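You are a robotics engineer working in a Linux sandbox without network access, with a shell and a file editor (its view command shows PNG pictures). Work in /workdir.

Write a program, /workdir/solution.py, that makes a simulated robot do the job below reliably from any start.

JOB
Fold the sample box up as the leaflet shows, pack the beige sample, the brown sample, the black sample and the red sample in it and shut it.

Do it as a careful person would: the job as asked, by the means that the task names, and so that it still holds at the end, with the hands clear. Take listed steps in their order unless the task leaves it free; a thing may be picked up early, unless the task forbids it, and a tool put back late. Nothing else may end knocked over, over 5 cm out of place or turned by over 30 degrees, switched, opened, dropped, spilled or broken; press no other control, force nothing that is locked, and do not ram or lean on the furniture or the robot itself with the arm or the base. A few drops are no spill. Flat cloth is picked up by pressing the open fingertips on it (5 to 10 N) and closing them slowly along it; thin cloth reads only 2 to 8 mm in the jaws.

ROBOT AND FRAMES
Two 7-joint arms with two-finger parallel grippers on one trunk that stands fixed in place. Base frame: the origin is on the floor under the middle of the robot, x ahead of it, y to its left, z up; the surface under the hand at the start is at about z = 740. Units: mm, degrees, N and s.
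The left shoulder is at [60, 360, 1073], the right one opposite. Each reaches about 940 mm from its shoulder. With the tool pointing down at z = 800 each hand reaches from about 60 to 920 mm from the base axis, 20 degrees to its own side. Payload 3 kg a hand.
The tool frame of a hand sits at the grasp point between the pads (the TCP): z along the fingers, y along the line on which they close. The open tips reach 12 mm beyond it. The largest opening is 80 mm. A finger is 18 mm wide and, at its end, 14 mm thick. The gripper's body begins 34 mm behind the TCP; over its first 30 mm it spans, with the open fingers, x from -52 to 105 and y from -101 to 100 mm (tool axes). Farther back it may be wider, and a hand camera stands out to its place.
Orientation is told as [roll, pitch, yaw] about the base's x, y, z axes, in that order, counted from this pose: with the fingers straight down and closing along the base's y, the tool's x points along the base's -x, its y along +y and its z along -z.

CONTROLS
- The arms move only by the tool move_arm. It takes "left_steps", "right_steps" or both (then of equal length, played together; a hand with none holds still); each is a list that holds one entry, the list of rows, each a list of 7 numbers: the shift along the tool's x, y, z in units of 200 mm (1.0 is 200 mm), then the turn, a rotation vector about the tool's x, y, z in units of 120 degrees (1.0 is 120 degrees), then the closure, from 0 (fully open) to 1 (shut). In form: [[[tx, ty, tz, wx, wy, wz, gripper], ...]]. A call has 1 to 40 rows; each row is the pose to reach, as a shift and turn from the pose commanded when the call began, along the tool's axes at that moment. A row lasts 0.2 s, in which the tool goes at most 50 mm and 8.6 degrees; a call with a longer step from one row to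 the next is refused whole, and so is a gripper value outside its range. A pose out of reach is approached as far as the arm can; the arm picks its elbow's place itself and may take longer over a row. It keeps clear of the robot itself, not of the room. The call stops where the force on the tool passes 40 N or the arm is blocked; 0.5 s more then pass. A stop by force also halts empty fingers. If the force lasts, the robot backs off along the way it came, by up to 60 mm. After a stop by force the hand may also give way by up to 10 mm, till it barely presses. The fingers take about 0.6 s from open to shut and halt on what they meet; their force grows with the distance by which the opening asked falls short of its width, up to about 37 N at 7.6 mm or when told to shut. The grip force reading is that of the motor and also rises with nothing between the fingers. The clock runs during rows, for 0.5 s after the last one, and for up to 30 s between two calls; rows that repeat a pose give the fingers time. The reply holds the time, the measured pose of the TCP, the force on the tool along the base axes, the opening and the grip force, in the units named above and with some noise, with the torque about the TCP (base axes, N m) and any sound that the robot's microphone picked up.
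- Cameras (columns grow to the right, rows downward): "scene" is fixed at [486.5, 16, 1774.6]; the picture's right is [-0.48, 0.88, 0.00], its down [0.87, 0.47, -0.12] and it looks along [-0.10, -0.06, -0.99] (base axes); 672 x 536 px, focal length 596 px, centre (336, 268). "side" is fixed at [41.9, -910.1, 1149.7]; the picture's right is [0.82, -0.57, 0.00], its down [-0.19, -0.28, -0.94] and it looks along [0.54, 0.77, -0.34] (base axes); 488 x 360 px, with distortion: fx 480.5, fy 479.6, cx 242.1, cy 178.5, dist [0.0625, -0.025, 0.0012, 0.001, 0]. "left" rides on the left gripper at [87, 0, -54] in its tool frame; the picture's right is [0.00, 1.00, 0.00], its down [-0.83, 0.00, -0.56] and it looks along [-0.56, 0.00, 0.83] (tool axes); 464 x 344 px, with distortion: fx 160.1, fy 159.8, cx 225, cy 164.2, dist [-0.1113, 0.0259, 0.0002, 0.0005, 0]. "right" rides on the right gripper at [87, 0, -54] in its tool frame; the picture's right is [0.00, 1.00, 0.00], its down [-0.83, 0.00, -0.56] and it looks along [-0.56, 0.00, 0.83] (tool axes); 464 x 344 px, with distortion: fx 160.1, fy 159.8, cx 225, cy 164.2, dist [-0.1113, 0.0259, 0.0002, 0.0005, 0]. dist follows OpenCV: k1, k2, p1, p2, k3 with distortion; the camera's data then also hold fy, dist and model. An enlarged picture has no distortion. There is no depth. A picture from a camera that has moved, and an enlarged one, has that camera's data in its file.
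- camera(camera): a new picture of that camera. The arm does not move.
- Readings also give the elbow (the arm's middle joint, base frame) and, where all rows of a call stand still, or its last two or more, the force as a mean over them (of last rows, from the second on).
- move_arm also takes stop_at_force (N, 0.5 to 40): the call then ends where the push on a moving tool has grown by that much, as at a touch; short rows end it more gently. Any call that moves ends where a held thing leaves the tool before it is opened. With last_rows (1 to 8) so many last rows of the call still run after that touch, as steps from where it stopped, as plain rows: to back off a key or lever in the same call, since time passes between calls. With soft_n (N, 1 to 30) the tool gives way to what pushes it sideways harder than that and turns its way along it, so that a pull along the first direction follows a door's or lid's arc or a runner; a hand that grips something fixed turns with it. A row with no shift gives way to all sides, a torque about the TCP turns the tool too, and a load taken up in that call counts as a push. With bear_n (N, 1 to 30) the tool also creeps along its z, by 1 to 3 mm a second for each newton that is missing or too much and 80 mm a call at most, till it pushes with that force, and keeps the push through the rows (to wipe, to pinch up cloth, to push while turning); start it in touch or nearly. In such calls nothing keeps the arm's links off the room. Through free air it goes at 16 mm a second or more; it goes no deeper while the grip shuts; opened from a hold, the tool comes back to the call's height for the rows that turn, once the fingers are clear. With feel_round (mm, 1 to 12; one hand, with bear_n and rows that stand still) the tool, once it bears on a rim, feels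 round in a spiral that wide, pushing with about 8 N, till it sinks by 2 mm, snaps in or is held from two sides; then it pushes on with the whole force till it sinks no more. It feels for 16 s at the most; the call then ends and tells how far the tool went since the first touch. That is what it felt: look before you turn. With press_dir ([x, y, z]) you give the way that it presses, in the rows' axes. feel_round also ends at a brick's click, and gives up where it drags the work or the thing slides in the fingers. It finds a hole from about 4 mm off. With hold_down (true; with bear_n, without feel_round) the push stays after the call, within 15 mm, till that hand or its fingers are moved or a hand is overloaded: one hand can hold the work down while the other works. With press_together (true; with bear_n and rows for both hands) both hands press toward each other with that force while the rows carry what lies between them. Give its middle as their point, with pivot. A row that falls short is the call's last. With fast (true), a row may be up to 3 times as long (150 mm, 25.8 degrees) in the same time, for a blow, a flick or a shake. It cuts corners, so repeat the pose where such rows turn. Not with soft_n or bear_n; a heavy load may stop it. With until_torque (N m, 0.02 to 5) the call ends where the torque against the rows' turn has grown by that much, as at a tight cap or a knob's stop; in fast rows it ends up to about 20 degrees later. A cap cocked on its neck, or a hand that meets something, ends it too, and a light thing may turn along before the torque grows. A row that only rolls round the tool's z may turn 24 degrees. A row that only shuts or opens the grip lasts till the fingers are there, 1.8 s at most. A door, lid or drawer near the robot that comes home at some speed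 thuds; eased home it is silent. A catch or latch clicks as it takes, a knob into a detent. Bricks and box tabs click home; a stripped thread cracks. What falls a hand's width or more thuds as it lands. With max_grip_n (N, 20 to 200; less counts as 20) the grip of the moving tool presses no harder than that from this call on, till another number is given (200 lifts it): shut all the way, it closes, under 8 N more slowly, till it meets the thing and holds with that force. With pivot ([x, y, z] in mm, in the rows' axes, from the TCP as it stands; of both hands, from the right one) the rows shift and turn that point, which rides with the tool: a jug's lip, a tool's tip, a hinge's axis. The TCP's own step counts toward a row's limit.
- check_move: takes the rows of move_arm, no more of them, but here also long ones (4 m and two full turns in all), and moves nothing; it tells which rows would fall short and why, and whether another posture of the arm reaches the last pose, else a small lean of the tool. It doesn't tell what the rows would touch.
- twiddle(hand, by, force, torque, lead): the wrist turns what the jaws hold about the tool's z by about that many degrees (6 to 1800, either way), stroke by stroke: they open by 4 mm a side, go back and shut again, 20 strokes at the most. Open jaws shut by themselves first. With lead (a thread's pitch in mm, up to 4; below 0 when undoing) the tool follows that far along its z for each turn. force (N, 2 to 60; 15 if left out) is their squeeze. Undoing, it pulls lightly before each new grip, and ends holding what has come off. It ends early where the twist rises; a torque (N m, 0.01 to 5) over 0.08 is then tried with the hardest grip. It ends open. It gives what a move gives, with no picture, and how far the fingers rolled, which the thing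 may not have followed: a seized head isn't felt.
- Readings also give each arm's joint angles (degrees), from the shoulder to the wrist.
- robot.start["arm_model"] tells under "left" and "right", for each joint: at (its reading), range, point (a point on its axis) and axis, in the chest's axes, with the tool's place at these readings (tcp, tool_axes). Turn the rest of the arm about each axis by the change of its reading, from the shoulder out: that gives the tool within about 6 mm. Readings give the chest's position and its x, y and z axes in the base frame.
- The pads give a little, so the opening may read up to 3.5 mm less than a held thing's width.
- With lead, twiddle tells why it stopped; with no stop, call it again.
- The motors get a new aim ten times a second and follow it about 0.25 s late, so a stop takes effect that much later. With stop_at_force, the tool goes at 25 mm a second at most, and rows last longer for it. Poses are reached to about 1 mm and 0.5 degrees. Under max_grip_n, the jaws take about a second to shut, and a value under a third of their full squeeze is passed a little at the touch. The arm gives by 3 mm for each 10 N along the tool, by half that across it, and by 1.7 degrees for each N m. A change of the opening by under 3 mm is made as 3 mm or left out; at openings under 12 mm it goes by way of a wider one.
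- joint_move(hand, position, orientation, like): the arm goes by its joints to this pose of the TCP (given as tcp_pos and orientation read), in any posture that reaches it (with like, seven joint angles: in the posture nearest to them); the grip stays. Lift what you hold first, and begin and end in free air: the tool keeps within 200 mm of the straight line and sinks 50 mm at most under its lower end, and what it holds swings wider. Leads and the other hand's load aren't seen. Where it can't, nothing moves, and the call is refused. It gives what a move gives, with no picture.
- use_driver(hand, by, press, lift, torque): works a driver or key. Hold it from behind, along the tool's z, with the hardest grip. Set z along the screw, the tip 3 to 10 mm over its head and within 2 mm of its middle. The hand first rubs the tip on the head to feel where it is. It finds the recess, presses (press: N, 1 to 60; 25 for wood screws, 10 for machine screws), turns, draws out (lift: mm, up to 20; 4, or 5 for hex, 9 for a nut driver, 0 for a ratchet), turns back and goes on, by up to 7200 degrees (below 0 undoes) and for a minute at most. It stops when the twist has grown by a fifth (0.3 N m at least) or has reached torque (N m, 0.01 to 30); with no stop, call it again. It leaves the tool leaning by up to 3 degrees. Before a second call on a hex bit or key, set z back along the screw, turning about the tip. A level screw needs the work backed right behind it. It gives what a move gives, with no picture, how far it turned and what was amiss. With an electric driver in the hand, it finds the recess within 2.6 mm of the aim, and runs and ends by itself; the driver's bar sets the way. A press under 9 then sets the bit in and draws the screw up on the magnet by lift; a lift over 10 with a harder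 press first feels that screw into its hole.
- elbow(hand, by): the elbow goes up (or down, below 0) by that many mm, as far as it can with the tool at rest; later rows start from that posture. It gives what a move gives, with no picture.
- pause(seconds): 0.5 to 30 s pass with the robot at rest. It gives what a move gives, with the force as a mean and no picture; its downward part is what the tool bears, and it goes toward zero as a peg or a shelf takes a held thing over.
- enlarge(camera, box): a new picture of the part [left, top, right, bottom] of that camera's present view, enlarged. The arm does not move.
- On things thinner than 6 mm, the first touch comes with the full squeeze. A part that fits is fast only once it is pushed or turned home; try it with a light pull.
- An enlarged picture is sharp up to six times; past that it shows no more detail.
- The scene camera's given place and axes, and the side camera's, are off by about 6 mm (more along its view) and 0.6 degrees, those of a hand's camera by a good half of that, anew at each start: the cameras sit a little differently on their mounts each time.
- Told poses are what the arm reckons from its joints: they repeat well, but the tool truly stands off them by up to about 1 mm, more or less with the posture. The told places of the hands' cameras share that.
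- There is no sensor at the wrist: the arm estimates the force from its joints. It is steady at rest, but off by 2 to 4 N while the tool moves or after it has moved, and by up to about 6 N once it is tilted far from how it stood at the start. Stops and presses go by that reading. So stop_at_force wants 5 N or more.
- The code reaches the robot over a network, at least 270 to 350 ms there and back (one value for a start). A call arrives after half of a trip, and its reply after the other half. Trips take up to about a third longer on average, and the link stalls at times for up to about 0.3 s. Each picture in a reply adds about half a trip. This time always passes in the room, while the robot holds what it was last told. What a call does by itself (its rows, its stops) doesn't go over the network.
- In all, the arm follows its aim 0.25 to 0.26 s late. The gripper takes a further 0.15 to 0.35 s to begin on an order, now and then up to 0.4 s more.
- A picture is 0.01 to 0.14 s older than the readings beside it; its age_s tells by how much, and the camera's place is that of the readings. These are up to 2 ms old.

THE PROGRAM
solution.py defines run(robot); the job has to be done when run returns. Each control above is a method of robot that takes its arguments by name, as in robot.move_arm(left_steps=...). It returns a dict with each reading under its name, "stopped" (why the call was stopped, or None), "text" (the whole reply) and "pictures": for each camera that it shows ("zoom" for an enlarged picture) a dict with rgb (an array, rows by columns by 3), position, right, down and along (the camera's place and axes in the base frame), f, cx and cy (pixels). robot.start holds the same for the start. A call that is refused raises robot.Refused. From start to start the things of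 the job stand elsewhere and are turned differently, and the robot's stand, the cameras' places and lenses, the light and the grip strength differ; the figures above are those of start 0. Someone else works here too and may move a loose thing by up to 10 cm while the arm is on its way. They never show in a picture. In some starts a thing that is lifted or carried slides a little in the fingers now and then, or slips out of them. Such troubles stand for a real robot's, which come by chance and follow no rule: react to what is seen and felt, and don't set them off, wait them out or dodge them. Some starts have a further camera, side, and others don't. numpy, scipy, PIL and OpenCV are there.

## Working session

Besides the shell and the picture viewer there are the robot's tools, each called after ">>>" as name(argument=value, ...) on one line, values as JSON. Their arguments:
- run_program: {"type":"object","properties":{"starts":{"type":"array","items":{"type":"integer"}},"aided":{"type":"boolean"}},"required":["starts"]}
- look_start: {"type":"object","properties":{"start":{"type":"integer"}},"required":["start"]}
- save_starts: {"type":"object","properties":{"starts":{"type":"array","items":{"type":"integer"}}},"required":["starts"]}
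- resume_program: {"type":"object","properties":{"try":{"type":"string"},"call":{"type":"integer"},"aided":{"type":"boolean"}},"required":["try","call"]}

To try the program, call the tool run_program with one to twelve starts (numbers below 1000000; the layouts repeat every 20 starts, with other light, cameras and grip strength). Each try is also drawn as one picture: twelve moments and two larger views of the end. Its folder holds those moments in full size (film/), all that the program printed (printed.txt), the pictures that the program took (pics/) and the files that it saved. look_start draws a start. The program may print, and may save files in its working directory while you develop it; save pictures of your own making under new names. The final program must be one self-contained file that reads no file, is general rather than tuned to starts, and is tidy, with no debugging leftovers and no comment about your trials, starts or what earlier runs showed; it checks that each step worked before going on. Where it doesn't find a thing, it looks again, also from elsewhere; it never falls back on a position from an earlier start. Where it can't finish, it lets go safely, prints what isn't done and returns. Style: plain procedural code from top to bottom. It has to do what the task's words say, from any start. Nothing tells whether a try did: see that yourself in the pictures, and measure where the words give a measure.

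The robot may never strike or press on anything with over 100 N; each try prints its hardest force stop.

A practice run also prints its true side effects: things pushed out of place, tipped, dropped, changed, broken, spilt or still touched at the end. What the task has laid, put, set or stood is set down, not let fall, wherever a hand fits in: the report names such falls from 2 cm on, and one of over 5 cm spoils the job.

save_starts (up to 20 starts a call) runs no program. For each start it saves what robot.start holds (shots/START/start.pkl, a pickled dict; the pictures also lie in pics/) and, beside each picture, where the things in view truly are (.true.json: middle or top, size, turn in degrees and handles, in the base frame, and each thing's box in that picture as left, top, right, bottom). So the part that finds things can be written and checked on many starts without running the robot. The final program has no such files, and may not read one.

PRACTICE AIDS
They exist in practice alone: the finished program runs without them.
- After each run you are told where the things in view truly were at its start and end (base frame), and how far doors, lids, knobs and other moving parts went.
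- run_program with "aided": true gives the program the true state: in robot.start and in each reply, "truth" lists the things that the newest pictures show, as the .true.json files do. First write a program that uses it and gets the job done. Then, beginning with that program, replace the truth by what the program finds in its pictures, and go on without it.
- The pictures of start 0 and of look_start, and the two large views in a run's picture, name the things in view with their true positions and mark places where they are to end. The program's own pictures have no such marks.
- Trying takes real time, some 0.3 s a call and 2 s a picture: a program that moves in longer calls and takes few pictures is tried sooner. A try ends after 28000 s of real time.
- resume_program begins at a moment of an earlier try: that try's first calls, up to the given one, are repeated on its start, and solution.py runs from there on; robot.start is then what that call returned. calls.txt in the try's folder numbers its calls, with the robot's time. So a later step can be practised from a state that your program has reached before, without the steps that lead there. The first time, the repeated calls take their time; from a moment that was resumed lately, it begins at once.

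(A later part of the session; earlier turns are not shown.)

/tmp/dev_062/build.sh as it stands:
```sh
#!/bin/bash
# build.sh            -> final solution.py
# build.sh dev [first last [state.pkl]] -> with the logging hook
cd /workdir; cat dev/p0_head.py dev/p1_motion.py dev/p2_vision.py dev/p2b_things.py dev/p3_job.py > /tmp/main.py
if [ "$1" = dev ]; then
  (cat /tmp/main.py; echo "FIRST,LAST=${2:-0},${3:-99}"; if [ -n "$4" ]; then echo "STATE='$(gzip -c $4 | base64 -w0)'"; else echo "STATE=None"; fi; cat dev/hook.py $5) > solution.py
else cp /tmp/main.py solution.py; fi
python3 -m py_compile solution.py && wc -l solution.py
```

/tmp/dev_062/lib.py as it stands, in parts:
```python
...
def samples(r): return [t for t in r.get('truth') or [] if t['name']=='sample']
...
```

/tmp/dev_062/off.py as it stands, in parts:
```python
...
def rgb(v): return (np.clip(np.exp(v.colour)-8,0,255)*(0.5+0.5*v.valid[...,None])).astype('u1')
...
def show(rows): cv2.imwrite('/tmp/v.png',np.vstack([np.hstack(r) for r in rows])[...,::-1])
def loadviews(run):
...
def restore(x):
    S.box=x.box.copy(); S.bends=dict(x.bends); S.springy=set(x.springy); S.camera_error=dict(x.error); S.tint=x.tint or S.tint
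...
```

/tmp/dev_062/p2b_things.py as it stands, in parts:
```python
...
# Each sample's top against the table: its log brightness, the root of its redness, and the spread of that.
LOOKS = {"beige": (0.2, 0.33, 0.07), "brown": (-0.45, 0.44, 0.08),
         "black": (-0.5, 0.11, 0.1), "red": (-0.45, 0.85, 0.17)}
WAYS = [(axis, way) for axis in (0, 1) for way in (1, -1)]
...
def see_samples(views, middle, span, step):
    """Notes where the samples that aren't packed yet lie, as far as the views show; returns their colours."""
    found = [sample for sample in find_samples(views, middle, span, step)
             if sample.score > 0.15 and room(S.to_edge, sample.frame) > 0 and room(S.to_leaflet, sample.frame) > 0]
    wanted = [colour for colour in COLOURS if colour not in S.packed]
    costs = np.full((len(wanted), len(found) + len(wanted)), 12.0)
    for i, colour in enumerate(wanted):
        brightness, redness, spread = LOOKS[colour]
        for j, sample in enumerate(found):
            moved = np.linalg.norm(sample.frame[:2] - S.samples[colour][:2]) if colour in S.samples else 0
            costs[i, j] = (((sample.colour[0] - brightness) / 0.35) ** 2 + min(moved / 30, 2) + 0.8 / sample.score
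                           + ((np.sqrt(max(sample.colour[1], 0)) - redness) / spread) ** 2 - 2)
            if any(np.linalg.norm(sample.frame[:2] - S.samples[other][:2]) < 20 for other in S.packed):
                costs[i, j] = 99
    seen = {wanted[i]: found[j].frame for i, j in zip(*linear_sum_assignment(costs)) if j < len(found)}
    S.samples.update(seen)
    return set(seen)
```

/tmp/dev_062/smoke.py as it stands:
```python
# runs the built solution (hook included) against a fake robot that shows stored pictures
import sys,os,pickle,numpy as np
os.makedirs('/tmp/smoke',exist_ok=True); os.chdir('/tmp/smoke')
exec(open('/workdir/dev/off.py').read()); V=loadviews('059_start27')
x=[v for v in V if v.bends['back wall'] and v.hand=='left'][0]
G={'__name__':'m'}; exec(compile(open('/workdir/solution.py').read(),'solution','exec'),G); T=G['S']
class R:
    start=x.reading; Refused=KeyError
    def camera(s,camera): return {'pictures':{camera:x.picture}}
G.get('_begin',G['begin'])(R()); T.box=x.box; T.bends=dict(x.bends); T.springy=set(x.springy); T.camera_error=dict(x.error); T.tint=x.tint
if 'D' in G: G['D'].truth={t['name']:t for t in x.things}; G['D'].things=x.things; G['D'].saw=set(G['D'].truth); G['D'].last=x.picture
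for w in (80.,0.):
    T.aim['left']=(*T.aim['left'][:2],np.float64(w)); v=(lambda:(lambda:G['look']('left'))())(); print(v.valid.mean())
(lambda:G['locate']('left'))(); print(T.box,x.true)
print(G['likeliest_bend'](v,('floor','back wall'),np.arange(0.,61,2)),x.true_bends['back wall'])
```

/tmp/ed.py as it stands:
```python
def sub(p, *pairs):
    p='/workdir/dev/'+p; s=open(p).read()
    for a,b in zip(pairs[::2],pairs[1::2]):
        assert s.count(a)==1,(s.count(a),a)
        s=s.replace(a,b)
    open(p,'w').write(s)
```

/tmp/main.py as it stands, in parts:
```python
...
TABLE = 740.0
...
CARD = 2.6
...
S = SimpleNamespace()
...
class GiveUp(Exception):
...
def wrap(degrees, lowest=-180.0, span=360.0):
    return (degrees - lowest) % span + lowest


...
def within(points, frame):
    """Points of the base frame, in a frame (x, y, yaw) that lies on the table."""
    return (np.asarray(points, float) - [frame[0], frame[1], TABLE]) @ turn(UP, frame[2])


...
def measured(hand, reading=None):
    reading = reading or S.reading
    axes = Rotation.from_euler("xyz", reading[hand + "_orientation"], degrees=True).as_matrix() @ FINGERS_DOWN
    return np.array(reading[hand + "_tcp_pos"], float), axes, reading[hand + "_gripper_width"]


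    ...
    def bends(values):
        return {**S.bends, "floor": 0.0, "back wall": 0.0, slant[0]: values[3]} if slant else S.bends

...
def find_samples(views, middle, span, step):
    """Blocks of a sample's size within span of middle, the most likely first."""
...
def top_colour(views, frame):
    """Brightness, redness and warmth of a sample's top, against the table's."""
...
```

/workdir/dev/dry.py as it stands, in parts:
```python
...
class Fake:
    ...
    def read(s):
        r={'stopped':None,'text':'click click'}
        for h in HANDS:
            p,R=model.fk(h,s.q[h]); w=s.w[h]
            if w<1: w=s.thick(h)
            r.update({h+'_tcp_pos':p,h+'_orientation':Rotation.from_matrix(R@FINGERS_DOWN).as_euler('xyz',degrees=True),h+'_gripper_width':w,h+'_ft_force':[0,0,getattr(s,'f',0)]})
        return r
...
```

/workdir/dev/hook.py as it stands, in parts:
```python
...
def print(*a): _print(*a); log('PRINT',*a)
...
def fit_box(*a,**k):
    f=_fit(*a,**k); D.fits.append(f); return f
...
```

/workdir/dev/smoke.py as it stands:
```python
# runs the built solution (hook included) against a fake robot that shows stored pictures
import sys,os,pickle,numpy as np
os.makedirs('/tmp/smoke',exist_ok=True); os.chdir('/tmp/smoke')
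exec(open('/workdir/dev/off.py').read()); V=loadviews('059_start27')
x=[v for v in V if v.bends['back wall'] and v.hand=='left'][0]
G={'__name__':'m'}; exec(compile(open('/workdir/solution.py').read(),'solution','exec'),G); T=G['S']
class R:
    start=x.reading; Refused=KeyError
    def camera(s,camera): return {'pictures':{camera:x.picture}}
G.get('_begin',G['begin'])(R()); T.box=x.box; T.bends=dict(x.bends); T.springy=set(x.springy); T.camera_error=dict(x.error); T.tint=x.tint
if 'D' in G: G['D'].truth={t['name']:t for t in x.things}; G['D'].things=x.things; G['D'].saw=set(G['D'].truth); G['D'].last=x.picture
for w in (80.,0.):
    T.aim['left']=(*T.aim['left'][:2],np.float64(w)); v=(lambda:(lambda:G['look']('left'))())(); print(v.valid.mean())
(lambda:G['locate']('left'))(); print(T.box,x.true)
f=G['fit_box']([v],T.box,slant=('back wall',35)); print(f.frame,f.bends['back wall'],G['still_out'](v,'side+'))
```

```bash
cd /workdir && ls runs/060_start101 runs/062_start46; cat /tmp/st.py; grep -h "set_in_slot" runs/059_start2[13]/log.txt | cut -c1-170 | head -40
```

```text
runs/060_start101:
calls.txt
film
film.png
pics
printed.txt
solution.py

runs/062_start46:
calls.txt
film
film.png
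joints.txt
log.txt
pics
printed.txt
solution.py
state0.pkl
state1.pkl
state2.pkl
state3.pkl
state4.pkl
state5.pkl
state6.pkl
state7.pkl
views.pkl
import re,glob,sys,numpy as np
for d in sorted(glob.glob(f'/workdir/runs/{sys.argv[1]}*')):
    L={'l':[],'r':[]}; see=[]; empty=0
    for l in open(d+'/log.txt'):
        m=re.search(r'LOC (.) \[.*?\] err \[(.*?)\] hits (\d+) ([\d.]+)',l)
        if m and int(m.group(3))>20: L[m.group(1)].append([*map(float,m.group(2).split()),float(m.group(4))])
        if ' SEE' in l:
            e=re.findall(r'e\[(.*?)\]',l); empty+=not e
            if len(e)==1: see.append(np.hypot(*map(float,e[0].split()[:2])))
    o=d.split('_')[-1]
    for h in 'lr':
        a=np.array(L[h]); o+=f' | {h} med {np.round(np.median(a[:,:3],0),1)} max {np.abs(a[:,:2]).max():.1f} share {a[:,3].min():.2f}'
    print(o,f'| see max {max(see):.1f} empty {empty}')
[331] set_in_slot:1230 703.3 L[1.1 7. 71.4] F[0 3 0] w65.3 | box[-1.7 1.2 0.2] 
[333] set_in_slot:1233 705.6 L[-52.2 7.3 67.6] F[1 1 0] w65.3 | box[-1.7 0.9 -0.1] 
[334] set_in_slot:1235 709.3 L[-52.4 7.8 7. ] F[1 0 3] w65.3 | box[-1.7 0.9 -0.1] | 13 (left hand): touch
[335] set_in_slot:1242 710.8 L[-52.4 7.8 7. ] F[1 0 3] w73.3 | box[-1.7 0.9 -0.1] 
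[336] set_in_slot:1244 712.2 L[-52.3 8.3 109.4] F[0 0 0] w73.3 | box[-1.7 0.9 -0.1] 
[347] set_in_slot:1230 730.2 L[124. 264.2 29.8] F[1 1 2] w55.3 | | 6 (left hand): the held thing left the tool
[360] set_in_slot:1230 755.0 L[0.2 7. 69.5] F[1 3 0] w65.2 | box[-1.7 0.9 -0.1] 
[362] set_in_slot:1233 757.0 L[0.1 7.6 65.7] F[0 2 1] w65.2 | box[-1.9 1.1 0. ] 
[363] set_in_slot:1235 760.5 L[0.9 7.9 12.7] F[2 1 1] w65.2 | box[-1.9 1.1 0. ] | 13 (left hand): touch
[364] set_in_slot:1235 761.9 L[0.7 8. 12.5] F[1 1 2] w65.2 | box[-1.9 1.1 0. ] | 2 (left hand): touch
[365] set_in_slot:1242 763.3 L[0.7 8. 12.5] F[2 1 1] w73.1 | box[-1.9 1.1 0. ] 
[366] set_in_slot:1244 764.7 L[1. 8.7 109.6] F[0 1 0] w73.1 | box[-1.9 1.1 0. ] 
[377] set_in_slot:1230 784.0 L[11.7 189.5 30.9] F[0 0 0] w0.0 | box[-1.8 1. 0.1] | 9 (left hand): the held thing left the tool
[390] set_in_slot:1230 808.2 L[1.1 7.6 71.4] F[0 2 0] w65.3 | box[-1.9 1.1 0. ] 
[392] set_in_slot:1233 810.5 L[54.9 8.3 66.9] F[-1 0 0] w65.3 | box[-1.7 1.2 -0. ] 
[393] set_in_slot:1235 814.3 L[53.3 7.7 7. ] F[1 0 1] w65.3 | box[-1.9 1.2 -0. ] | 13 (left hand): touch
[394] set_in_slot:1242 816.1 L[53.2 7.7 7. ] F[0 0 1] w73.3 | box[-1.9 1.2 -0. ] 
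[395] set_in_slot:1244 818.4 L[52.5 7.6 109.9] F[-1 1 0] w73.3 | box[-1.9 1.2 -0. ] 
[406] set_in_slot:1230 841.5 L[0.2 8. 71.7] F[0 3 1] w65.5 | box[-1.9 1.2 -0. ] 
[408] set_in_slot:1233 845.7 L[0.6 -52.9 67.5] F[0 2 0] w65.5 | box[-1.8 1.2 0. ] 
[409] set_in_slot:1235 849.5 L[-0.3 -53. 7.3] F[0 2 2] w65.5 | box[-1.8 1.2 -0. ] | 13 (left hand): touch
[410] set_in_slot:1242 851.0 L[-0.4 -53. 7.3] F[0 2 2] w72.5 | box[-1.8 1.2 -0. ] 
[411] set_in_slot:1244 852.4 L[-0.6 -52.9 110.3] F[1 0 -2] w72.5 | box[-1.8 1.2 0. ] 
[290] set_in_slot:1230 602.9 L[0.2 8.1 70.2] F[4 0 0] w65.5 | 
[292] set_in_slot:1233 605.2 L[-52.6 8.5 66.2] F[2 -2 -1] w65.5 | 
[293] set_in_slot:1235 609.0 L[-52.5 7.3 7.6] F[2 -3 0] w65.5 | | 13 (left hand): touch
[294] set_in_slot:1242 610.7 L[-52.5 7.3 7.6] F[1 -3 -1] w72.4 | 
[295] set_in_slot:1244 612.1 L[-53.1 7.8 110.1] F[1 -2 -2] w72.4 | 
[308] set_in_slot:1230 640.1 L[0.4 8. 69.7] F[2 -2 -3] w65.5 | 
[310] set_in_slot:1233 642.0 L[0.3 8.2 66.1] F[2 -3 -2] w65.5 | box[-1.6 0.1 0.6] 
[311] set_in_slot:1235 645.7 L[0.5 7.8 7.6] F[0 -1 0] w65.5 | box[-1.6 0.1 0.6] | 13 (left hand): touch
[312] set_in_slot:1242 647.1 L[0.5 7.8 7.6] F[0 -1 0] w72.4 | box[-1.6 0.1 0.6] 
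[313] set_in_slot:1244 648.6 L[0.2 7.8 109.6] F[-1 0 -2] w72.4 | box[-1.6 0.1 0.6] 
[324] set_in_slot:1230 670.3 L[-0. 7.3 69.6] F[3 -3 -4] w65.5 | box[-1.6 0.1 0.6] 
[326] set_in_slot:1233 672.6 L[52.8 7.3 65.3] F[2 -1 -1] w65.5 | box[-1.5 0. 0.5] 
[327] set_in_slot:1235 675.8 L[54. 8.8 7.3] F[0 -1 2] w65.5 | box[-1.5 0. 0.5] 
[328] set_in_slot:1242 678.0 L[53.9 8.7 7.4] F[0 -1 -1] w72.4 | box[-1.5 0. 0.5] 
[329] set_in_slot:1244 679.4 L[53.6 8.6 110.1] F[3 -1 -2] w72.4 | box[-1.5 0. 0.5] 
[340] set_in_slot:1230 701.9 L[1.5 7.6 69.9] F[3 -1 -1] w65.5 | box[-1.5 0. 0.5] 
[342] set_in_slot:1233 706.1 L[2. -53.1 66. ] F[3 -1 -1] w65.5 | 
```

```bash
cd /workdir && cat > /tmp/a.py <<'E'
exec(open('/workdir/dev/off.py').read())
import os
np.set_printoptions(precision=0)
SL=np.array([(-53,8),(0,8),(53,8),(0,-53)])
for d in sorted(glob.glob('/workdir/runs/05[789]_*')+glob.glob('/workdir/runs/062_*')):
    V=[]
    with open(d+'/views.pkl','rb') as f:
        while True:
            try: V.append(SimpleNamespace(**pickle.load(f)))
            except EOFError: break
    X=[x for x in V if x.bends['back wall'] and x.bends['lid']<50 and x.true is not None and x.hand=='left']
    if not X: continue
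    x=X[-1]; T=[t for t in x.things if t['name']=='sample']; o=[]
    for t in T:
        p=within(t['centre'],x.true); k=np.linalg.norm(SL-p[:2],axis=1).argmin(); o.append((k,f"{np.r_[p[:2]-SL[k],p[2],wrap(t['yaw']-x.true[2],-45,90)]}"))
    print(d[-11:],*[b for a,b in sorted(o)],'slips',open(d+'/printed.txt').read().count('slipped'))
E
python3 /tmp/a.py | sed 's/\. */ /g; s/  */ /g'
```

```text
/057_start0 [-4 2 12 -1 ] [ 1 12 12 -7 ] [-2 1 12 -1 ] [ -1 14 12 -15 ] slips 0
057_start10 [-1 2 12 -0 ] [-2 0 12 1 ] [-2 -0 12 -0 ] [-1 0 12 -1 ] slips 0
057_start11 [ 0 -0 12 -0 ] [-1 -1 12 -0 ] [-1 -1 12 -0 ] [-0 0 12 -1 ] slips 0
057_start12 [-1 1 12 -2 ] [ 0 1 12 -0 ] [-1 0 12 2 ] [ 0 2 12 -1 ] slips 0
057_start14 [-0 -0 12 -0 ] [-2 -1 12 -0 ] [-1 -1 12 -0 ] [-1 -2 12 -0 ] slips 2
057_start16 [ 0 -1 12 -0 ] [ 2 0 12 1 ] [ 0 -0 12 -2 ] [ 0 0 12 -0 ] slips 0
057_start17 [ 2 2 12 2 ] [ 1 1 12 -0 ] [ 2 0 12 1 ] [ 1 2 12 -0 ] slips 0
/057_start3 [-1 0 12 -0 ] [-1 3 12 -0 ] [-1 -0 12 -1 ] [-0 2 12 -0 ] slips 0
/057_start5 [-2 1 12 -1 ] [-1 -0 12 -1 ] [-2 -0 12 1 ] [ 1 2 12 -1 ] slips 0
/057_start8 [ 1 3 12 -1 ] [-0 4 12 0 ] [ 0 4 12 -1 ] [ 1 9 12 1 ] slips 0
058_start20 [-0 3 12 -0 ] [-2 2 12 -0 ] [ 1 2 12 -0 ] [ 1 4 12 -0 ] slips 0
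058_start21 [ 7 3 12 0 ] [-1 3 12 0 ] [ 2 4 12 0 ] [ 0 1 12 1 ] slips 0
058_start22 [ 1 1 12 2 ] [-2 -0 12 1 ] [-3 1 12 -0 ] [-0 3 12 -0 ] slips 1
058_start26 [ 1 1 12 1 ] [ 0 1 12 -0 ] [ 1 -0 12 -0 ] [ 0 1 12 -0 ] slips 0
058_start27 [ 1 -1 12 -0 ] [-1 -2 12 -0 ] [ 2 -2 12 -0 ] [-1 -3 12 -1 ] slips 1
058_start28 [-2 2 12 -1 ] [-2 2 12 0 ] [-2 1 12 0 ] [-1 4 12 0 ] slips 0
058_start29 [ 20 393 9 9 ] [-87 339 9 -33 ] [ 26 296 9 -18 ] [ 82 304 9 26 ] slips 0
058_start33 [ 1 -1 12 -1 ] [ 2 -2 12 0 ] [ 1 -1 12 -1 ] [-1 -1 12 -1 ] slips 0
058_start35 [-2 2 12 -0 ] [ 1 2 12 -0 ] [ 1 -0 12 -1 ] [-1 1 12 -0 ] slips 0
058_start38 [-1 -0 12 -0 ] [-2 -0 12 1 ] [-1 0 12 -0 ] [ 0 1 12 -0 ] slips 0
058_start39 [-1 -1 12 0 ] [-1 1 12 0 ] [ 0 1 12 -1 ] [-1 1 12 -2 ] slips 0
059_start21 [ 4 -2 12 0 ] [ 2 -1 12 0 ] [ 2 -1 12 0 ] [ 2 -0 12 1 ] slips 2
059_start23 [ 0 -0 12 1 ] [ 2 -1 12 -0 ] [ 1 -0 12 -1 ] [ 2 1 12 -0 ] slips 0
059_start24 [ 1 -0 12 1 ] [-1 -1 12 -1 ] [ 2 -2 12 -0 ] [-0 -0 12 -1 ] slips 0
059_start25 [ 1 -1 12 1 ] [-1 -1 12 -1 ] [ 1 -1 12 -0 ] [ 1 -1 12 -1 ] slips 0
059_start27 [-2 -1 12 -0 ] [-1 -2 12 -0 ] [-1 -1 12 1 ] [-1 -4 12 -1 ] slips 0
059_start29 [ 1 -1 12 0 ] [ 1 0 12 2 ] [-0 -0 12 -2 ] [-1 -3 12 -1 ] slips 0
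059_start30 [ 4 1 12 -2 ] [ 1 0 12 0 ] [ 2 -0 12 -1 ] [ 1 0 12 -1 ] slips 2
059_start31 [-1 -1 12 -0 ] [ 1 -1 12 -0 ] [ 1 -2 12 -0 ] [ 0 -2 12 -0 ] slips 1
059_start32 [-1 -1 12 0 ] [-2 -2 12 -1 ] [ 1 -2 12 0 ] [-2 -2 12 0 ] slips 1
059_start34 [-1 -2 12 -1 ] [-1 -1 12 -1 ] [-1 -3 12 0 ] [-1 -0 12 -1 ] slips 0
059_start36 [-0 1 12 -1 ] [ 2 1 12 1 ] [ 1 0 12 0 ] [ 0 1 12 0 ] slips 0
059_start37 [-2 1 12 -2 ] [-1 0 12 -0 ] [-3 1 12 1 ] [-2 -1 12 -0 ] slips 0
062_start46 [ 2 0 12 -1 ] [ 1 -1 12 -1 ] [ 2 -2 12 -1 ] [ 0 -2 12 -1 ] slips 0
062_start51 [-5 -2 12 -0 ] [-4 -2 12 1 ] [-4 -2 12 -0 ] [-3 1 12 -1 ] slips 0
062_start59 [-1 -2 12 1 ] [ 1 -1 12 0 ] [ 1 -1 12 0 ] [ 0 -3 12 0 ] slips 0
```

```bash
cd /workdir && grep LOC runs/062_start51/log.txt | tail -7; cat > /tmp/a.py <<'E'
exec(open('/workdir/dev/off.py').read())
import os
np.set_printoptions(precision=2)
SL=np.array([(-53,8),(0,8),(53,8),(0,-53)])
ims=[]
for d in sorted(glob.glob('/workdir/runs/05[9]_*')+glob.glob('/workdir/runs/062_*')):
    V=loadviews(os.path.basename(d))
    X=[x for x in V if x.bends['back wall'] and x.bends['lid']<50 and x.true is not None and x.hand=='left']
    if not X: continue
    x=X[-1]; restore(x); S.box=fit_box([x.view],S.box).frame; o=[]
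    v=x.view; v.position=v.position-[0,0,CARD]
    F=find_samples([v],S.box[:2],130,1)
    for f in F[:6]:
        p=within([*f.frame[:2],TABLE],S.box); k=np.linalg.norm(SL-p[:2],axis=1).argmin(); o.append(f"{k}:{np.linalg.norm(p[:2]-SL[k]):.0f}mm s{f.score:.2f} r{np.sqrt(max(0,f.colour[1])):.2f}")
    print(d[-11:],*sorted(o),sep=' | '); ims.append(rgb(v)[60:260,130:370])
ims+=[ims[0]*0]*(-len(ims)%5); show([[cv2.resize(i,None,fx=1.5,fy=1.5) for i in ims[k:k+5]] for k in range(0,len(ims),5)])
E
python3 /tmp/a.py
```

```text
[334] LOC l [446.2 -21.6 -2.1] err [-3.3 -0.5 -0.2] hits 91 0.83
[345] LOC l [447.4 -23. -2.2] err [-2. -1.8 -0.4] hits 106 1.00
[368] LOC l [447.6 -23.1 -2.3] err [-1.8 -1.9 -0.4] hits 102 0.96
[384] LOC l [447.3 -23. -2.3] err [-2.1 -1.8 -0.4] hits 111 0.98
[400] LOC l [447.5 -22.4 -2.6] err [-1.9 -1.2 -0.7] hits 98 0.99
[407] LOC l [447. -23. -1.9] err [-2.3 -1.9 0.1] hits 138 0.97
[427] LOC l [447.4 -10.9 -2.5] err [-2.6 -2.9 -0.5] hits 93 1.00
059_start21 | 0:7mm s0.35 r0.36 | 1:6mm s0.20 r0.42 | 2:43mm s0.09 r0.44 | 2:4mm s0.68 r0.22 | 2:52mm s0.08 r0.44 | 3:5mm s0.19 r0.70
059_start23 | 0:4mm s0.49 r0.35 | 1:7mm s0.24 r0.42 | 2:43mm s0.09 r0.42 | 2:52mm s0.10 r0.43 | 2:5mm s0.87 r0.20 | 3:2mm s0.07 r0.82
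059_start24 | 0:2mm s0.22 r0.37 | 1:7mm s0.33 r0.43 | 2:4mm s0.59 r0.24 | 2:54mm s0.22 r0.45 | 3:2mm s0.16 r0.85 | 3:66mm s0.13 r0.44
059_start25 | 0:1mm s0.38 r0.35 | 1:7mm s0.23 r0.43 | 2:0mm s0.46 r0.21 | 2:42mm s0.12 r0.43 | 3:5mm s0.10 r0.78 | 3:66mm s0.12 r0.44
059_start27 | 0:5mm s0.30 r0.37 | 0:67mm s0.11 r0.46 | 1:2mm s0.18 r0.45 | 2:42mm s0.08 r0.44 | 2:5mm s0.75 r0.25 | 3:6mm s0.32 r0.85
059_start29 | 0:4mm s0.51 r0.36 | 1:6mm s0.32 r0.41 | 2:3mm s0.44 r0.24 | 2:43mm s0.12 r0.44 | 2:53mm s0.09 r0.45 | 3:3mm s0.46 r0.70
059_start30 | 0:3mm s0.22 r0.37 | 1:9mm s0.15 r0.45 | 2:42mm s0.07 r0.43 | 2:4mm s0.68 r0.24 | 2:52mm s0.12 r0.44 | 3:3mm s0.17 r0.86
059_start31 | 0:4mm s0.26 r0.34 | 1:1mm s0.47 r0.42 | 2:57mm s0.12 r0.43 | 2:5mm s0.71 r0.25 | 3:5mm s0.32 r0.83 | 3:65mm s0.10 r0.44
059_start32 | 0:5mm s0.32 r0.37 | 1:8mm s0.17 r0.55 | 2:2mm s0.45 r0.20 | 2:42mm s0.08 r0.43 | 3:5mm s0.38 r0.97 | 3:65mm s0.14 r0.45
059_start34 | 0:53mm s0.05 r0.20 | 0:5mm s0.34 r0.35 | 2:41mm s0.06 r0.43 | 2:52mm s0.08 r0.44 | 2:5mm s0.69 r0.20 | 3:2mm s0.18 r0.96
059_start36 | 0:3mm s0.19 r0.36 | 1:10mm s0.25 r0.44 | 2:4mm s0.59 r0.24 | 2:53mm s0.13 r0.44 | 3:2mm s0.14 r0.80 | 3:66mm s0.07 r0.44
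059_start37 | 0:41mm s0.14 r0.44 | 0:5mm s0.82 r0.44 | 1:6mm s0.96 r0.36 | 2:53mm s0.18 r0.44 | 2:7mm s0.42 r0.23 | 3:4mm s0.17 r0.82
062_start46 | 0:2mm s0.53 r0.36 | 1:7mm s0.44 r0.41 | 2:52mm s0.13 r0.45 | 2:5mm s0.76 r0.26 | 3:5mm s0.28 r0.74 | 3:72mm s0.12 r0.47
062_start51 | 0:5mm s0.70 r0.36 | 1:8mm s0.41 r0.41 | 2:41mm s0.13 r0.43 | 2:4mm s0.55 r0.27 | 3:4mm s0.08 r0.78 | 3:67mm s0.12 r0.46
062_start59 | 0:3mm s0.49 r0.36 | 1:8mm s0.44 r0.41 | 2:4mm s0.50 r0.25 | 2:54mm s0.13 r0.43 | 3:5mm s0.20 r0.73 | 3:66mm s0.12 r0.45
```

View /tmp/v.png

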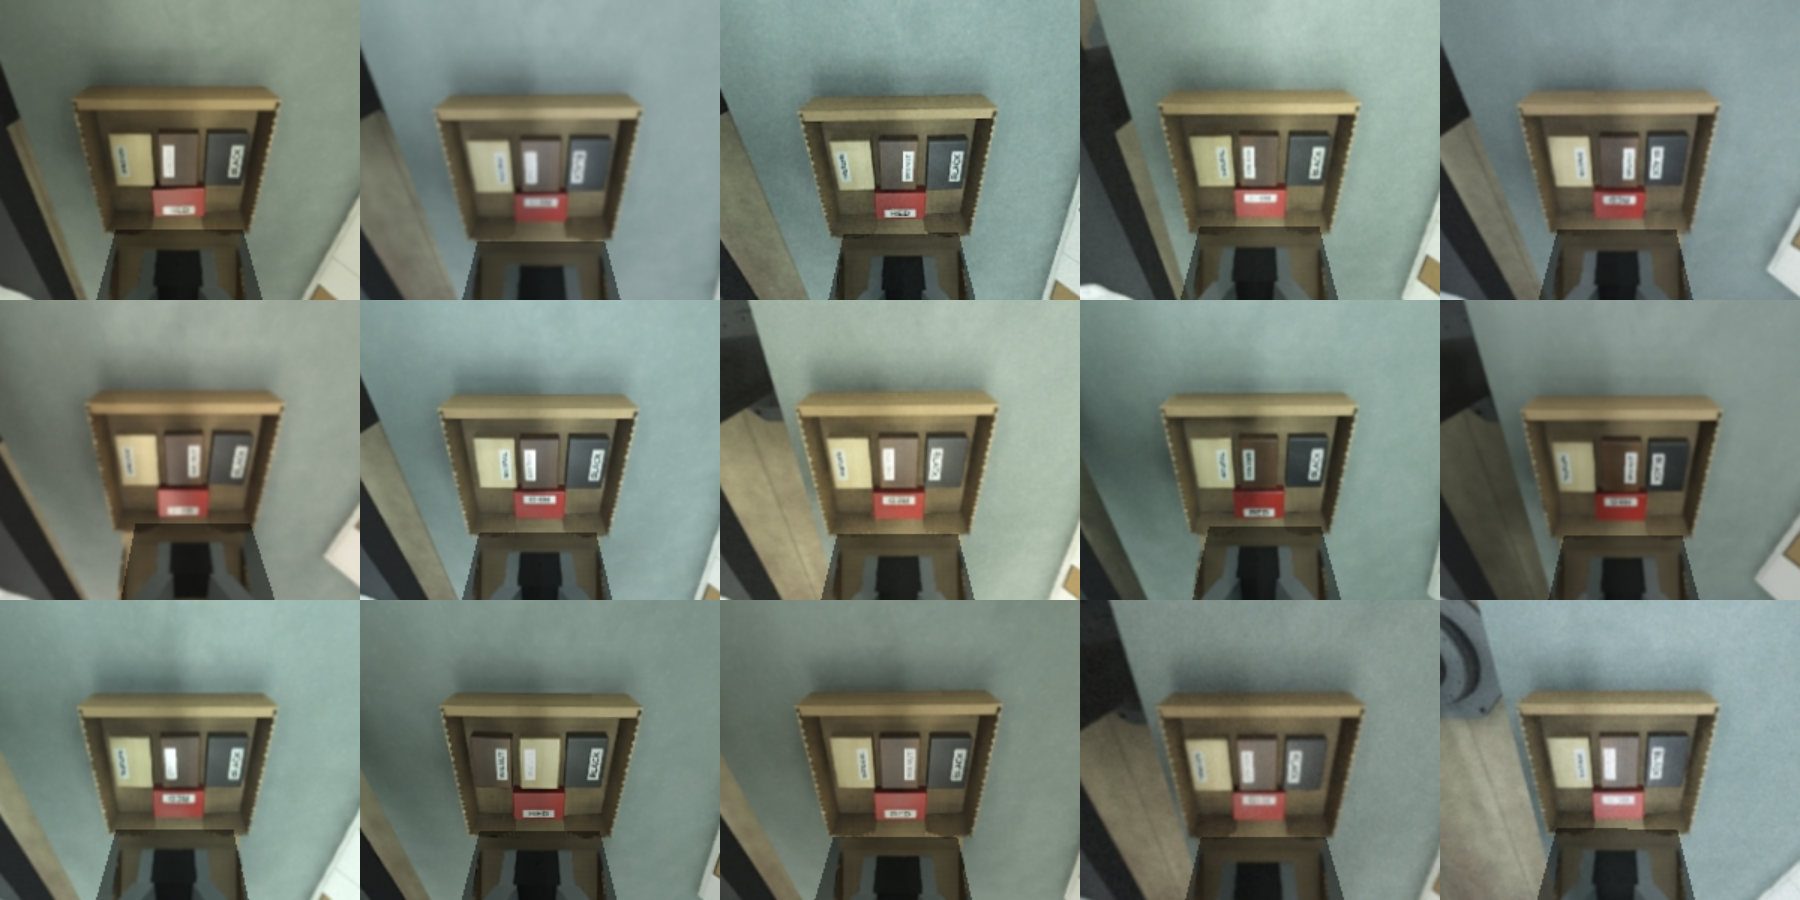

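```bash
cd /workdir && grep SEE runs/059_start37/log.txt | cut -c1-200; cat > /tmp/a.py <<'E'
exec(open('/workdir/dev/off.py').read())
import os
np.set_printoptions(precision=2)
out=[]
for d in sorted(glob.glob('/workdir/runs/05[89]_*')+glob.glob('/workdir/runs/062_*')):
    V=loadviews(os.path.basename(d))
    S.camera_error=V[-1].error
    sv=[x for x in V if x.by=='attempt'][:4]
    T={tuple(t['centre']):t for x in sv for t in x.things if t['name']=='sample'}
    f=[top_colour([x.view for x in sv],np.array([*t['centre'][:2],t['yaw']])) for t in T.values()]
    f=sorted([(c[0],np.sqrt(max(c[1],0)),c[2]) for c in f],key=lambda c:c[1])
    cl=[]
    for x in V:
        if x.by in('pack','park'):
            tip=measured('left',x.reading)[0]; Ts=[t for t in x.things if t['name']=='sample']
            if not Ts: continue
            t=min(Ts,key=lambda t:np.linalg.norm(t['centre'][:2]-tip[:2])); c=top_colour([x.view],np.array([*t['centre'][:2],t['yaw']])); cl.append((c[0],np.sqrt(max(c[1],0)),c[2]))
    out.append((d,f,cl)); print(d[-11:],*[np.array(c) for c in f])
pickle.dump(out,open('/tmp/col.pkl','wb'))
import matplotlib; matplotlib.use('Agg'); import matplotlib.pyplot as P
fig,a=P.subplots(1,2,figsize=(14,6))
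for d,f,cl in out:
    f=np.array(f); a[0].plot(f[:,1],f[:,0],'.-',lw=.3)
    if cl: cl=np.array(cl); a[1].plot(cl[:,1],cl[:,0],'.')
P.savefig('/tmp/v.png')
E
python3 /tmp/a.py 2>&1 | tail -32
```

```text
[22] SEE beige[359 56 40] e[1.4 3. -1. ] black[441 159 160] e[0. 2.1 2. ] brown[510 332 0] e[-1. 3. -1.] red[584 245 85] e[0.8 3.3 0. ]
[28] SEE beige[509 328 2] e[-1.8 -0.9 1.5] red[581 243 85] e[-2.4 0.6 0. ]
[30] SEE red[581 243 85] e[-2.4 0.6 0. ]
[42] SEE black[439 158 158] e[-1.7 0.6 -0.5]
[44] SEE black[439 158 158] e[-1.7 0.6 -0.5]
[284] SEE brown[510 330 0] e[-0.8 1.1 -1. ]
[287] SEE beige[509 328 5] e[-2.5 -0.7 4. ] black[451 430 155] e[-1.9 0. -3. ] red[609 282 85] e[-2.8 1.8 0. ]
[291] SEE brown[511 330 0] e[-0.5 1.3 -1. ]
[294] SEE beige[509 328 5] e[-2.5 -0.7 4. ] black[451 430 155] e[-1.9 0. -3. ] red[613 281 85] e[1.2 1.4 0. ]
[310] SEE black[452 429 160] e[-1.1 -0.7 2. ]
[313] SEE black[451 430 160] e[-2.1 0. 2. ] red[609 282 85] e[-2.8 1.8 0. ]
[316] SEE black[451 429 155] e[-1.8 -0.6 -3. ] brown[340 61 75] e[-0.4 -3. 3. ] red[611 279 85] e[-1.1 -1. 0. ]
[320] SEE brown[338 63 72] e[-1.7 -0.5 0.5]
[334] SEE black[452 430 158] e[-0.5 -0. -0.5]
[336] SEE
[339] SEE red[613 281 85] e[1.2 1.4 0. ]
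[342] SEE black[353 442 160] e[-2. -0.5 2. ] red[611 279 85] e[-1.1 -1. 0. ]
[346] SEE black[353 443 158] e[-1.7 0.4 -0.5]
[360] SEE red[610 280 85] e[-2. 0.1 0. ]
[362] SEE red[610 280 85] e[-2. 0.1 0. ]
058_start21 [-0.38  0.17 -0.  ] [0.38 0.33 0.21] [-0.29  0.4   0.22] [-0.33  0.81  0.67]
058_start22 [-0.21  0.19  0.01] [0.26 0.33 0.14] [-0.19  0.38  0.21] [-0.53  0.83  0.73]
058_start24 [-0.13  0.17  0.01] [0.36 0.37 0.22] [-0.13  0.39  0.19] [-0.22  0.77  0.6 ]
058_start26 [-0.4   0.19  0.01] [0.29 0.38 0.21] [-0.12  0.38  0.18] [-0.34  0.81  0.67]
058_start27 [-0.36  0.16  0.  ] [0.35 0.36 0.27] [-0.13  0.37  0.16] [-0.3   0.76  0.59]
058_start28 [-0.16  0.17  0.01] [0.38 0.35 0.24] [-0.15  0.38  0.19] [-0.36  0.85  0.75]
058_start29 [-0.26  0.16 -0.  ] [0.28 0.28 0.1 ] [-0.27  0.39  0.21] [-0.36  0.79  0.65]
058_start33 [-0.28  0.17  0.  ] [0.34 0.35 0.22] [-0.34  0.46  0.32] [-0.28  0.76  0.59]
058_start35 [-0.45  0.08 -0.01] [0.35 0.35 0.21] [-0.35  0.39  0.22] [-0.49  0.87  0.8 ]
058_start38 [-0.44  0.12 -0.01] [0.35 0.35 0.18] [-0.21  0.37  0.17] [-0.37  0.83  0.72]
058_start39 [-0.31  0.15  0.  ] [0.32 0.35 0.18] [-0.29  0.41  0.25] [-0.49  0.82  0.71]
059_start21 [-0.38  0.16  0.  ] [0.38 0.33 0.21] [-0.3   0.4   0.21] [-0.33  0.81  0.68]
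059_start23 [-0.3   0.14  0.01] [0.21 0.33 0.15] [-0.19  0.38  0.2 ] [-0.28  0.74  0.57]
059_start24 [-0.12  0.17  0.01] [0.37 0.37 0.22] [-0.13  0.39  0.19] [-0.21  0.77  0.6 ]
059_start25 [-0.18  0.19  0.01] [0.29 0.34 0.15] [-0.22  0.39  0.2 ] [-0.35  0.78  0.64]
059_start27 [-0.36  0.16  0.  ] [0.34 0.36 0.27] [-0.11  0.36  0.16] [-0.3   0.76  0.59]
059_start29 [-0.26  0.16 -0.  ] [0.28 0.28 0.1 ] [-0.27  0.39  0.21] [-0.35  0.79  0.65]
059_start30 [-0.33  0.15 -0.  ] [0.37 0.36 0.23] [-0.12  0.37  0.15] [-0.22  0.75  0.57]
059_start31 [-0.27  0.01 -0.02] [0.25 0.32 0.09] [-0.21  0.36  0.18] [-0.35  0.81  0.7 ]
059_start32 [-0.18  0.18  0.01] [0.24 0.36 0.13] [-0.18  0.4   0.21] [-0.28  0.79  0.64]
059_start34 [-0.28  0.16  0.01] [0.28 0.33 0.2 ] [-0.11  0.35  0.14] [-0.15  0.64  0.41]
059_start36 [-0.37  0.13 -0.01] [0.39 0.34 0.21] [-0.18  0.37  0.17] [-0.45  0.8   0.66]
059_start37 [-0.33  0.15 -0.01] [0.36 0.35 0.24] [-0.15  0.37  0.15] [-0.22  0.75  0.56]
062_start45 [-0.18  0.16  0.  ] [0.29 0.35 0.15] [-0.2   0.38  0.19] [-0.33  0.78  0.63]
062_start46 [-0.4   0.17  0.  ] [0.33 0.32 0.18] [-0.21  0.37  0.19] [-0.36  0.82  0.68]
062_start51 [-0.32  0.09 -0.02] [0.36 0.32 0.18] [-0.24  0.37  0.19] [-0.37  0.83  0.71]
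062_start59 [-0.33  0.11 -0.01] [0.27 0.35 0.17] [-0.28  0.4   0.23] [-0.47  0.78  0.65]
Traceback (most recent call last):
  File "/tmp/a.py", line 20, in <module>
    import matplotlib; matplotlib.use('Agg'); import matplotlib.pyplot as P
    ^^^^^^^^^^^^^^^^^
ModuleNotFoundError: No module named 'matplotlib'
```

```bash
cd /workdir && cat > /tmp/a.py <<'E'
exec(open('/workdir/dev/off.py').read())
import os,collections
np.set_printoptions(precision=2)
G=collections.defaultdict(list)
for d in sorted(glob.glob('/workdir/runs/05[89]_*')+glob.glob('/workdir/runs/062_*')):
    V=loadviews(os.path.basename(d))
    S.camera_error=V[-1].error
    sv=[x for x in V if x.by=='attempt'][:4]
    T=list({tuple(t['centre']):t for x in sv for t in x.things if t['name']=='sample'}.values())
    f=[top_colour([x.view for x in sv],np.array([*t['centre'][:2],t['yaw']])) for t in T]
    if len(T)!=4: continue
    o=np.argsort([c[1] for c in f]); nm={o[0]:'black',o[3]:'red'}; a,b=sorted(o[1:3],key=lambda i:f[i][0]); nm[a]='brown'; nm[b]='beige'
    for i in range(4): G[nm[i],'survey'].append((f[i][0],np.sqrt(max(f[i][1],0)),f[i][2]))
    for x in V:
        if x.by in('pack','park','take'):
            tip=measured('left',x.reading)[0]
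            for t in [t for t in x.things if t['name']=='sample']:
                dy=[abs(wrap(t['yaw']-u['yaw'])) for u in T]; i=np.argmin(dy)
                if dy[i]>4 or sorted(dy)[1]<8 or t['centre'][2]>750: continue
                r=np.linalg.norm(t['centre'][:2]-tip[:2])
                if r>(160 if x.by!='take' else 330): continue
                c=top_colour([x.view],np.array([*t['centre'][:2],t['yaw']]))
                if c.any(): G[nm[i],'high' if x.by=='take' else 'close' if r<30 else 'aside'].append((c[0],np.sqrt(max(c[1],0)),c[2]))
for k in sorted(G):
    v=np.array(G[k]); print(k,len(v),'bright',np.percentile(v[:,0],[0,5,50,95,100]),'red',np.percentile(v[:,1],[0,5,50,95,100]),'warm',np.percentile(v[:,2],[0,50,100]))
pickle.dump(dict(G),open('/tmp/col.pkl','wb'))
E
python3 /tmp/a.py
```

```text
('beige', 'aside') 32 bright [0.24 0.26 0.39 0.48 0.49] red [0.28 0.31 0.33 0.37 0.37] warm [0.09 0.2  0.3 ]
('beige', 'close') 93 bright [-0.08 -0.01  0.3   0.41  0.45] red [0.27 0.32 0.35 0.37 0.37] warm [0.18 0.29 0.34]
('beige', 'high') 59 bright [0.24 0.27 0.39 0.41 0.41] red [0.24 0.29 0.34 0.35 0.35] warm [0.08 0.24 0.28]
('beige', 'survey') 28 bright [0.21 0.24 0.34 0.38 0.39] red [0.28 0.29 0.35 0.37 0.38] warm [0.09 0.2  0.27]
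('black', 'aside') 91 bright [-0.79 -0.7  -0.56 -0.2   0.06] red [0.   0.   0.15 0.22 0.27] warm [-0.05 -0.    0.05]
('black', 'close') 111 bright [-0.9  -0.83 -0.65 -0.32 -0.12] red [0.   0.   0.14 0.24 0.27] warm [-0.04  0.01  0.06]
('black', 'high') 84 bright [-0.66 -0.64 -0.09  0.11  0.12] red [0.08 0.15 0.19 0.2  0.2 ] warm [-0.02  0.    0.01]
('black', 'survey') 28 bright [-0.45 -0.43 -0.3  -0.14 -0.12] red [0.01 0.09 0.16 0.19 0.19] warm [-0.02  0.    0.01]
('brown', 'aside') 67 bright [-0.68 -0.62 -0.41 -0.02  0.02] red [0.35 0.4  0.49 0.54 0.56] warm [0.14 0.36 0.53]
('brown', 'close') 115 bright [-0.84 -0.76 -0.56 -0.24 -0.15] red [0.33 0.35 0.43 0.48 0.51] warm [0.14 0.26 0.41]
('brown', 'high') 62 bright [-0.52 -0.51 -0.07 -0.    0.02] red [0.33 0.33 0.35 0.52 0.52] warm [0.11 0.14 0.42]
('brown', 'survey') 28 bright [-0.35 -0.33 -0.2  -0.12 -0.11] red [0.35 0.36 0.38 0.41 0.46] warm [0.14 0.19 0.32]
('red', 'aside') 96 bright [-0.79 -0.66 -0.48 -0.2   0.03] red [0.58 0.74 0.93 1.01 1.02] warm [0.31 0.94 1.11]
('red', 'close') 97 bright [-0.93 -0.81 -0.54 -0.24  0.01] red [0.64 0.73 0.92 0.98 1.03] warm [0.39 0.89 1.15]
('red', 'high') 96 bright [-0.6  -0.59 -0.43 -0.16  0.04] red [0.53 0.68 0.91 0.91 0.92] warm [0.25 0.86 0.88]
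('red', 'survey') 28 bright [-0.53 -0.49 -0.34 -0.21 -0.15] red [0.64 0.74 0.79 0.84 0.87] warm [0.41 0.65 0.8 ]
```

```bash
cd /workdir && python3 - <<'E'
exec(open('/tmp/ed.py').read())
sub('p2b_things.py','''LOOKS = {"beige": (0.2, 0.33, 0.07), "brown": (-0.45, 0.44, 0.08),
         "black": (-0.5, 0.11, 0.1), "red": (-0.45, 0.85, 0.17)}''','''LOOKS = {"beige": (0.33, 0.34, 0.07), "brown": (-0.33, 0.42, 0.08),
         "black": (-0.42, 0.13, 0.1), "red": (-0.45, 0.85, 0.17)}''',
'''            if any(np.linalg.norm(sample.frame[:2] - S.samples[other][:2]) < 20 for other in S.packed):
                costs[i, j] = 99
''','''            costs[i, j] += sum(99 if other in S.packed else 4 for other, frame in S.samples.items()
                               if other != colour and np.linalg.norm(sample.frame[:2] - frame[:2]) < 20)
''')
E
cat > /tmp/a.py <<'E'
exec(open('/workdir/dev/off.py').read())
G=pickle.load(open('/tmp/col.pkl','rb'))
for k in sorted(G):
    v=np.array(G[k]); C={c:((v[:,0]-L[0])/0.35)**2+((v[:,1]-L[1])/L[2])**2 for c,L in LOOKS.items()}
    own=C.pop(k[0]); m=np.min(list(C.values()),0)-own; print(k,'own max %.1f'%own.max(),'margin min %.1f'%m.min())
E
python3 /tmp/a.py; dev/build.sh dev && python3 dev/smoke.py
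```

```text
('beige', 'aside') own max 0.7 margin min 3.0
('beige', 'close') own max 2.2 margin min 0.4
('beige', 'high') own max 2.0 margin min 3.7
('beige', 'survey') own max 0.8 margin min 3.0
('black', 'aside') own max 2.7 margin min 0.9
('black', 'close') own max 3.6 margin min 0.1
('black', 'high') own max 2.8 margin min 1.4
('black', 'survey') own max 1.6 margin min 5.8
('brown', 'aside') own max 3.7 margin min -0.6
('brown', 'close') own max 3.0 margin min 1.9
('brown', 'high') own max 2.3 margin min -1.3
('brown', 'survey') own max 1.1 margin min 0.5
('red', 'aside') own max 4.4 margin min 0.5
('red', 'close') own max 3.2 margin min 5.1
('red', 'high') own max 5.5 margin min -2.5
('red', 'survey') own max 2.3 margin min 5.7
1582 solution.py
0.8980138
0.8165103
[436.7 -21.5  -2.6] [437.3 -20.9  -2.6]
[436.7 -21.5  -2.6] 35.0 False
```

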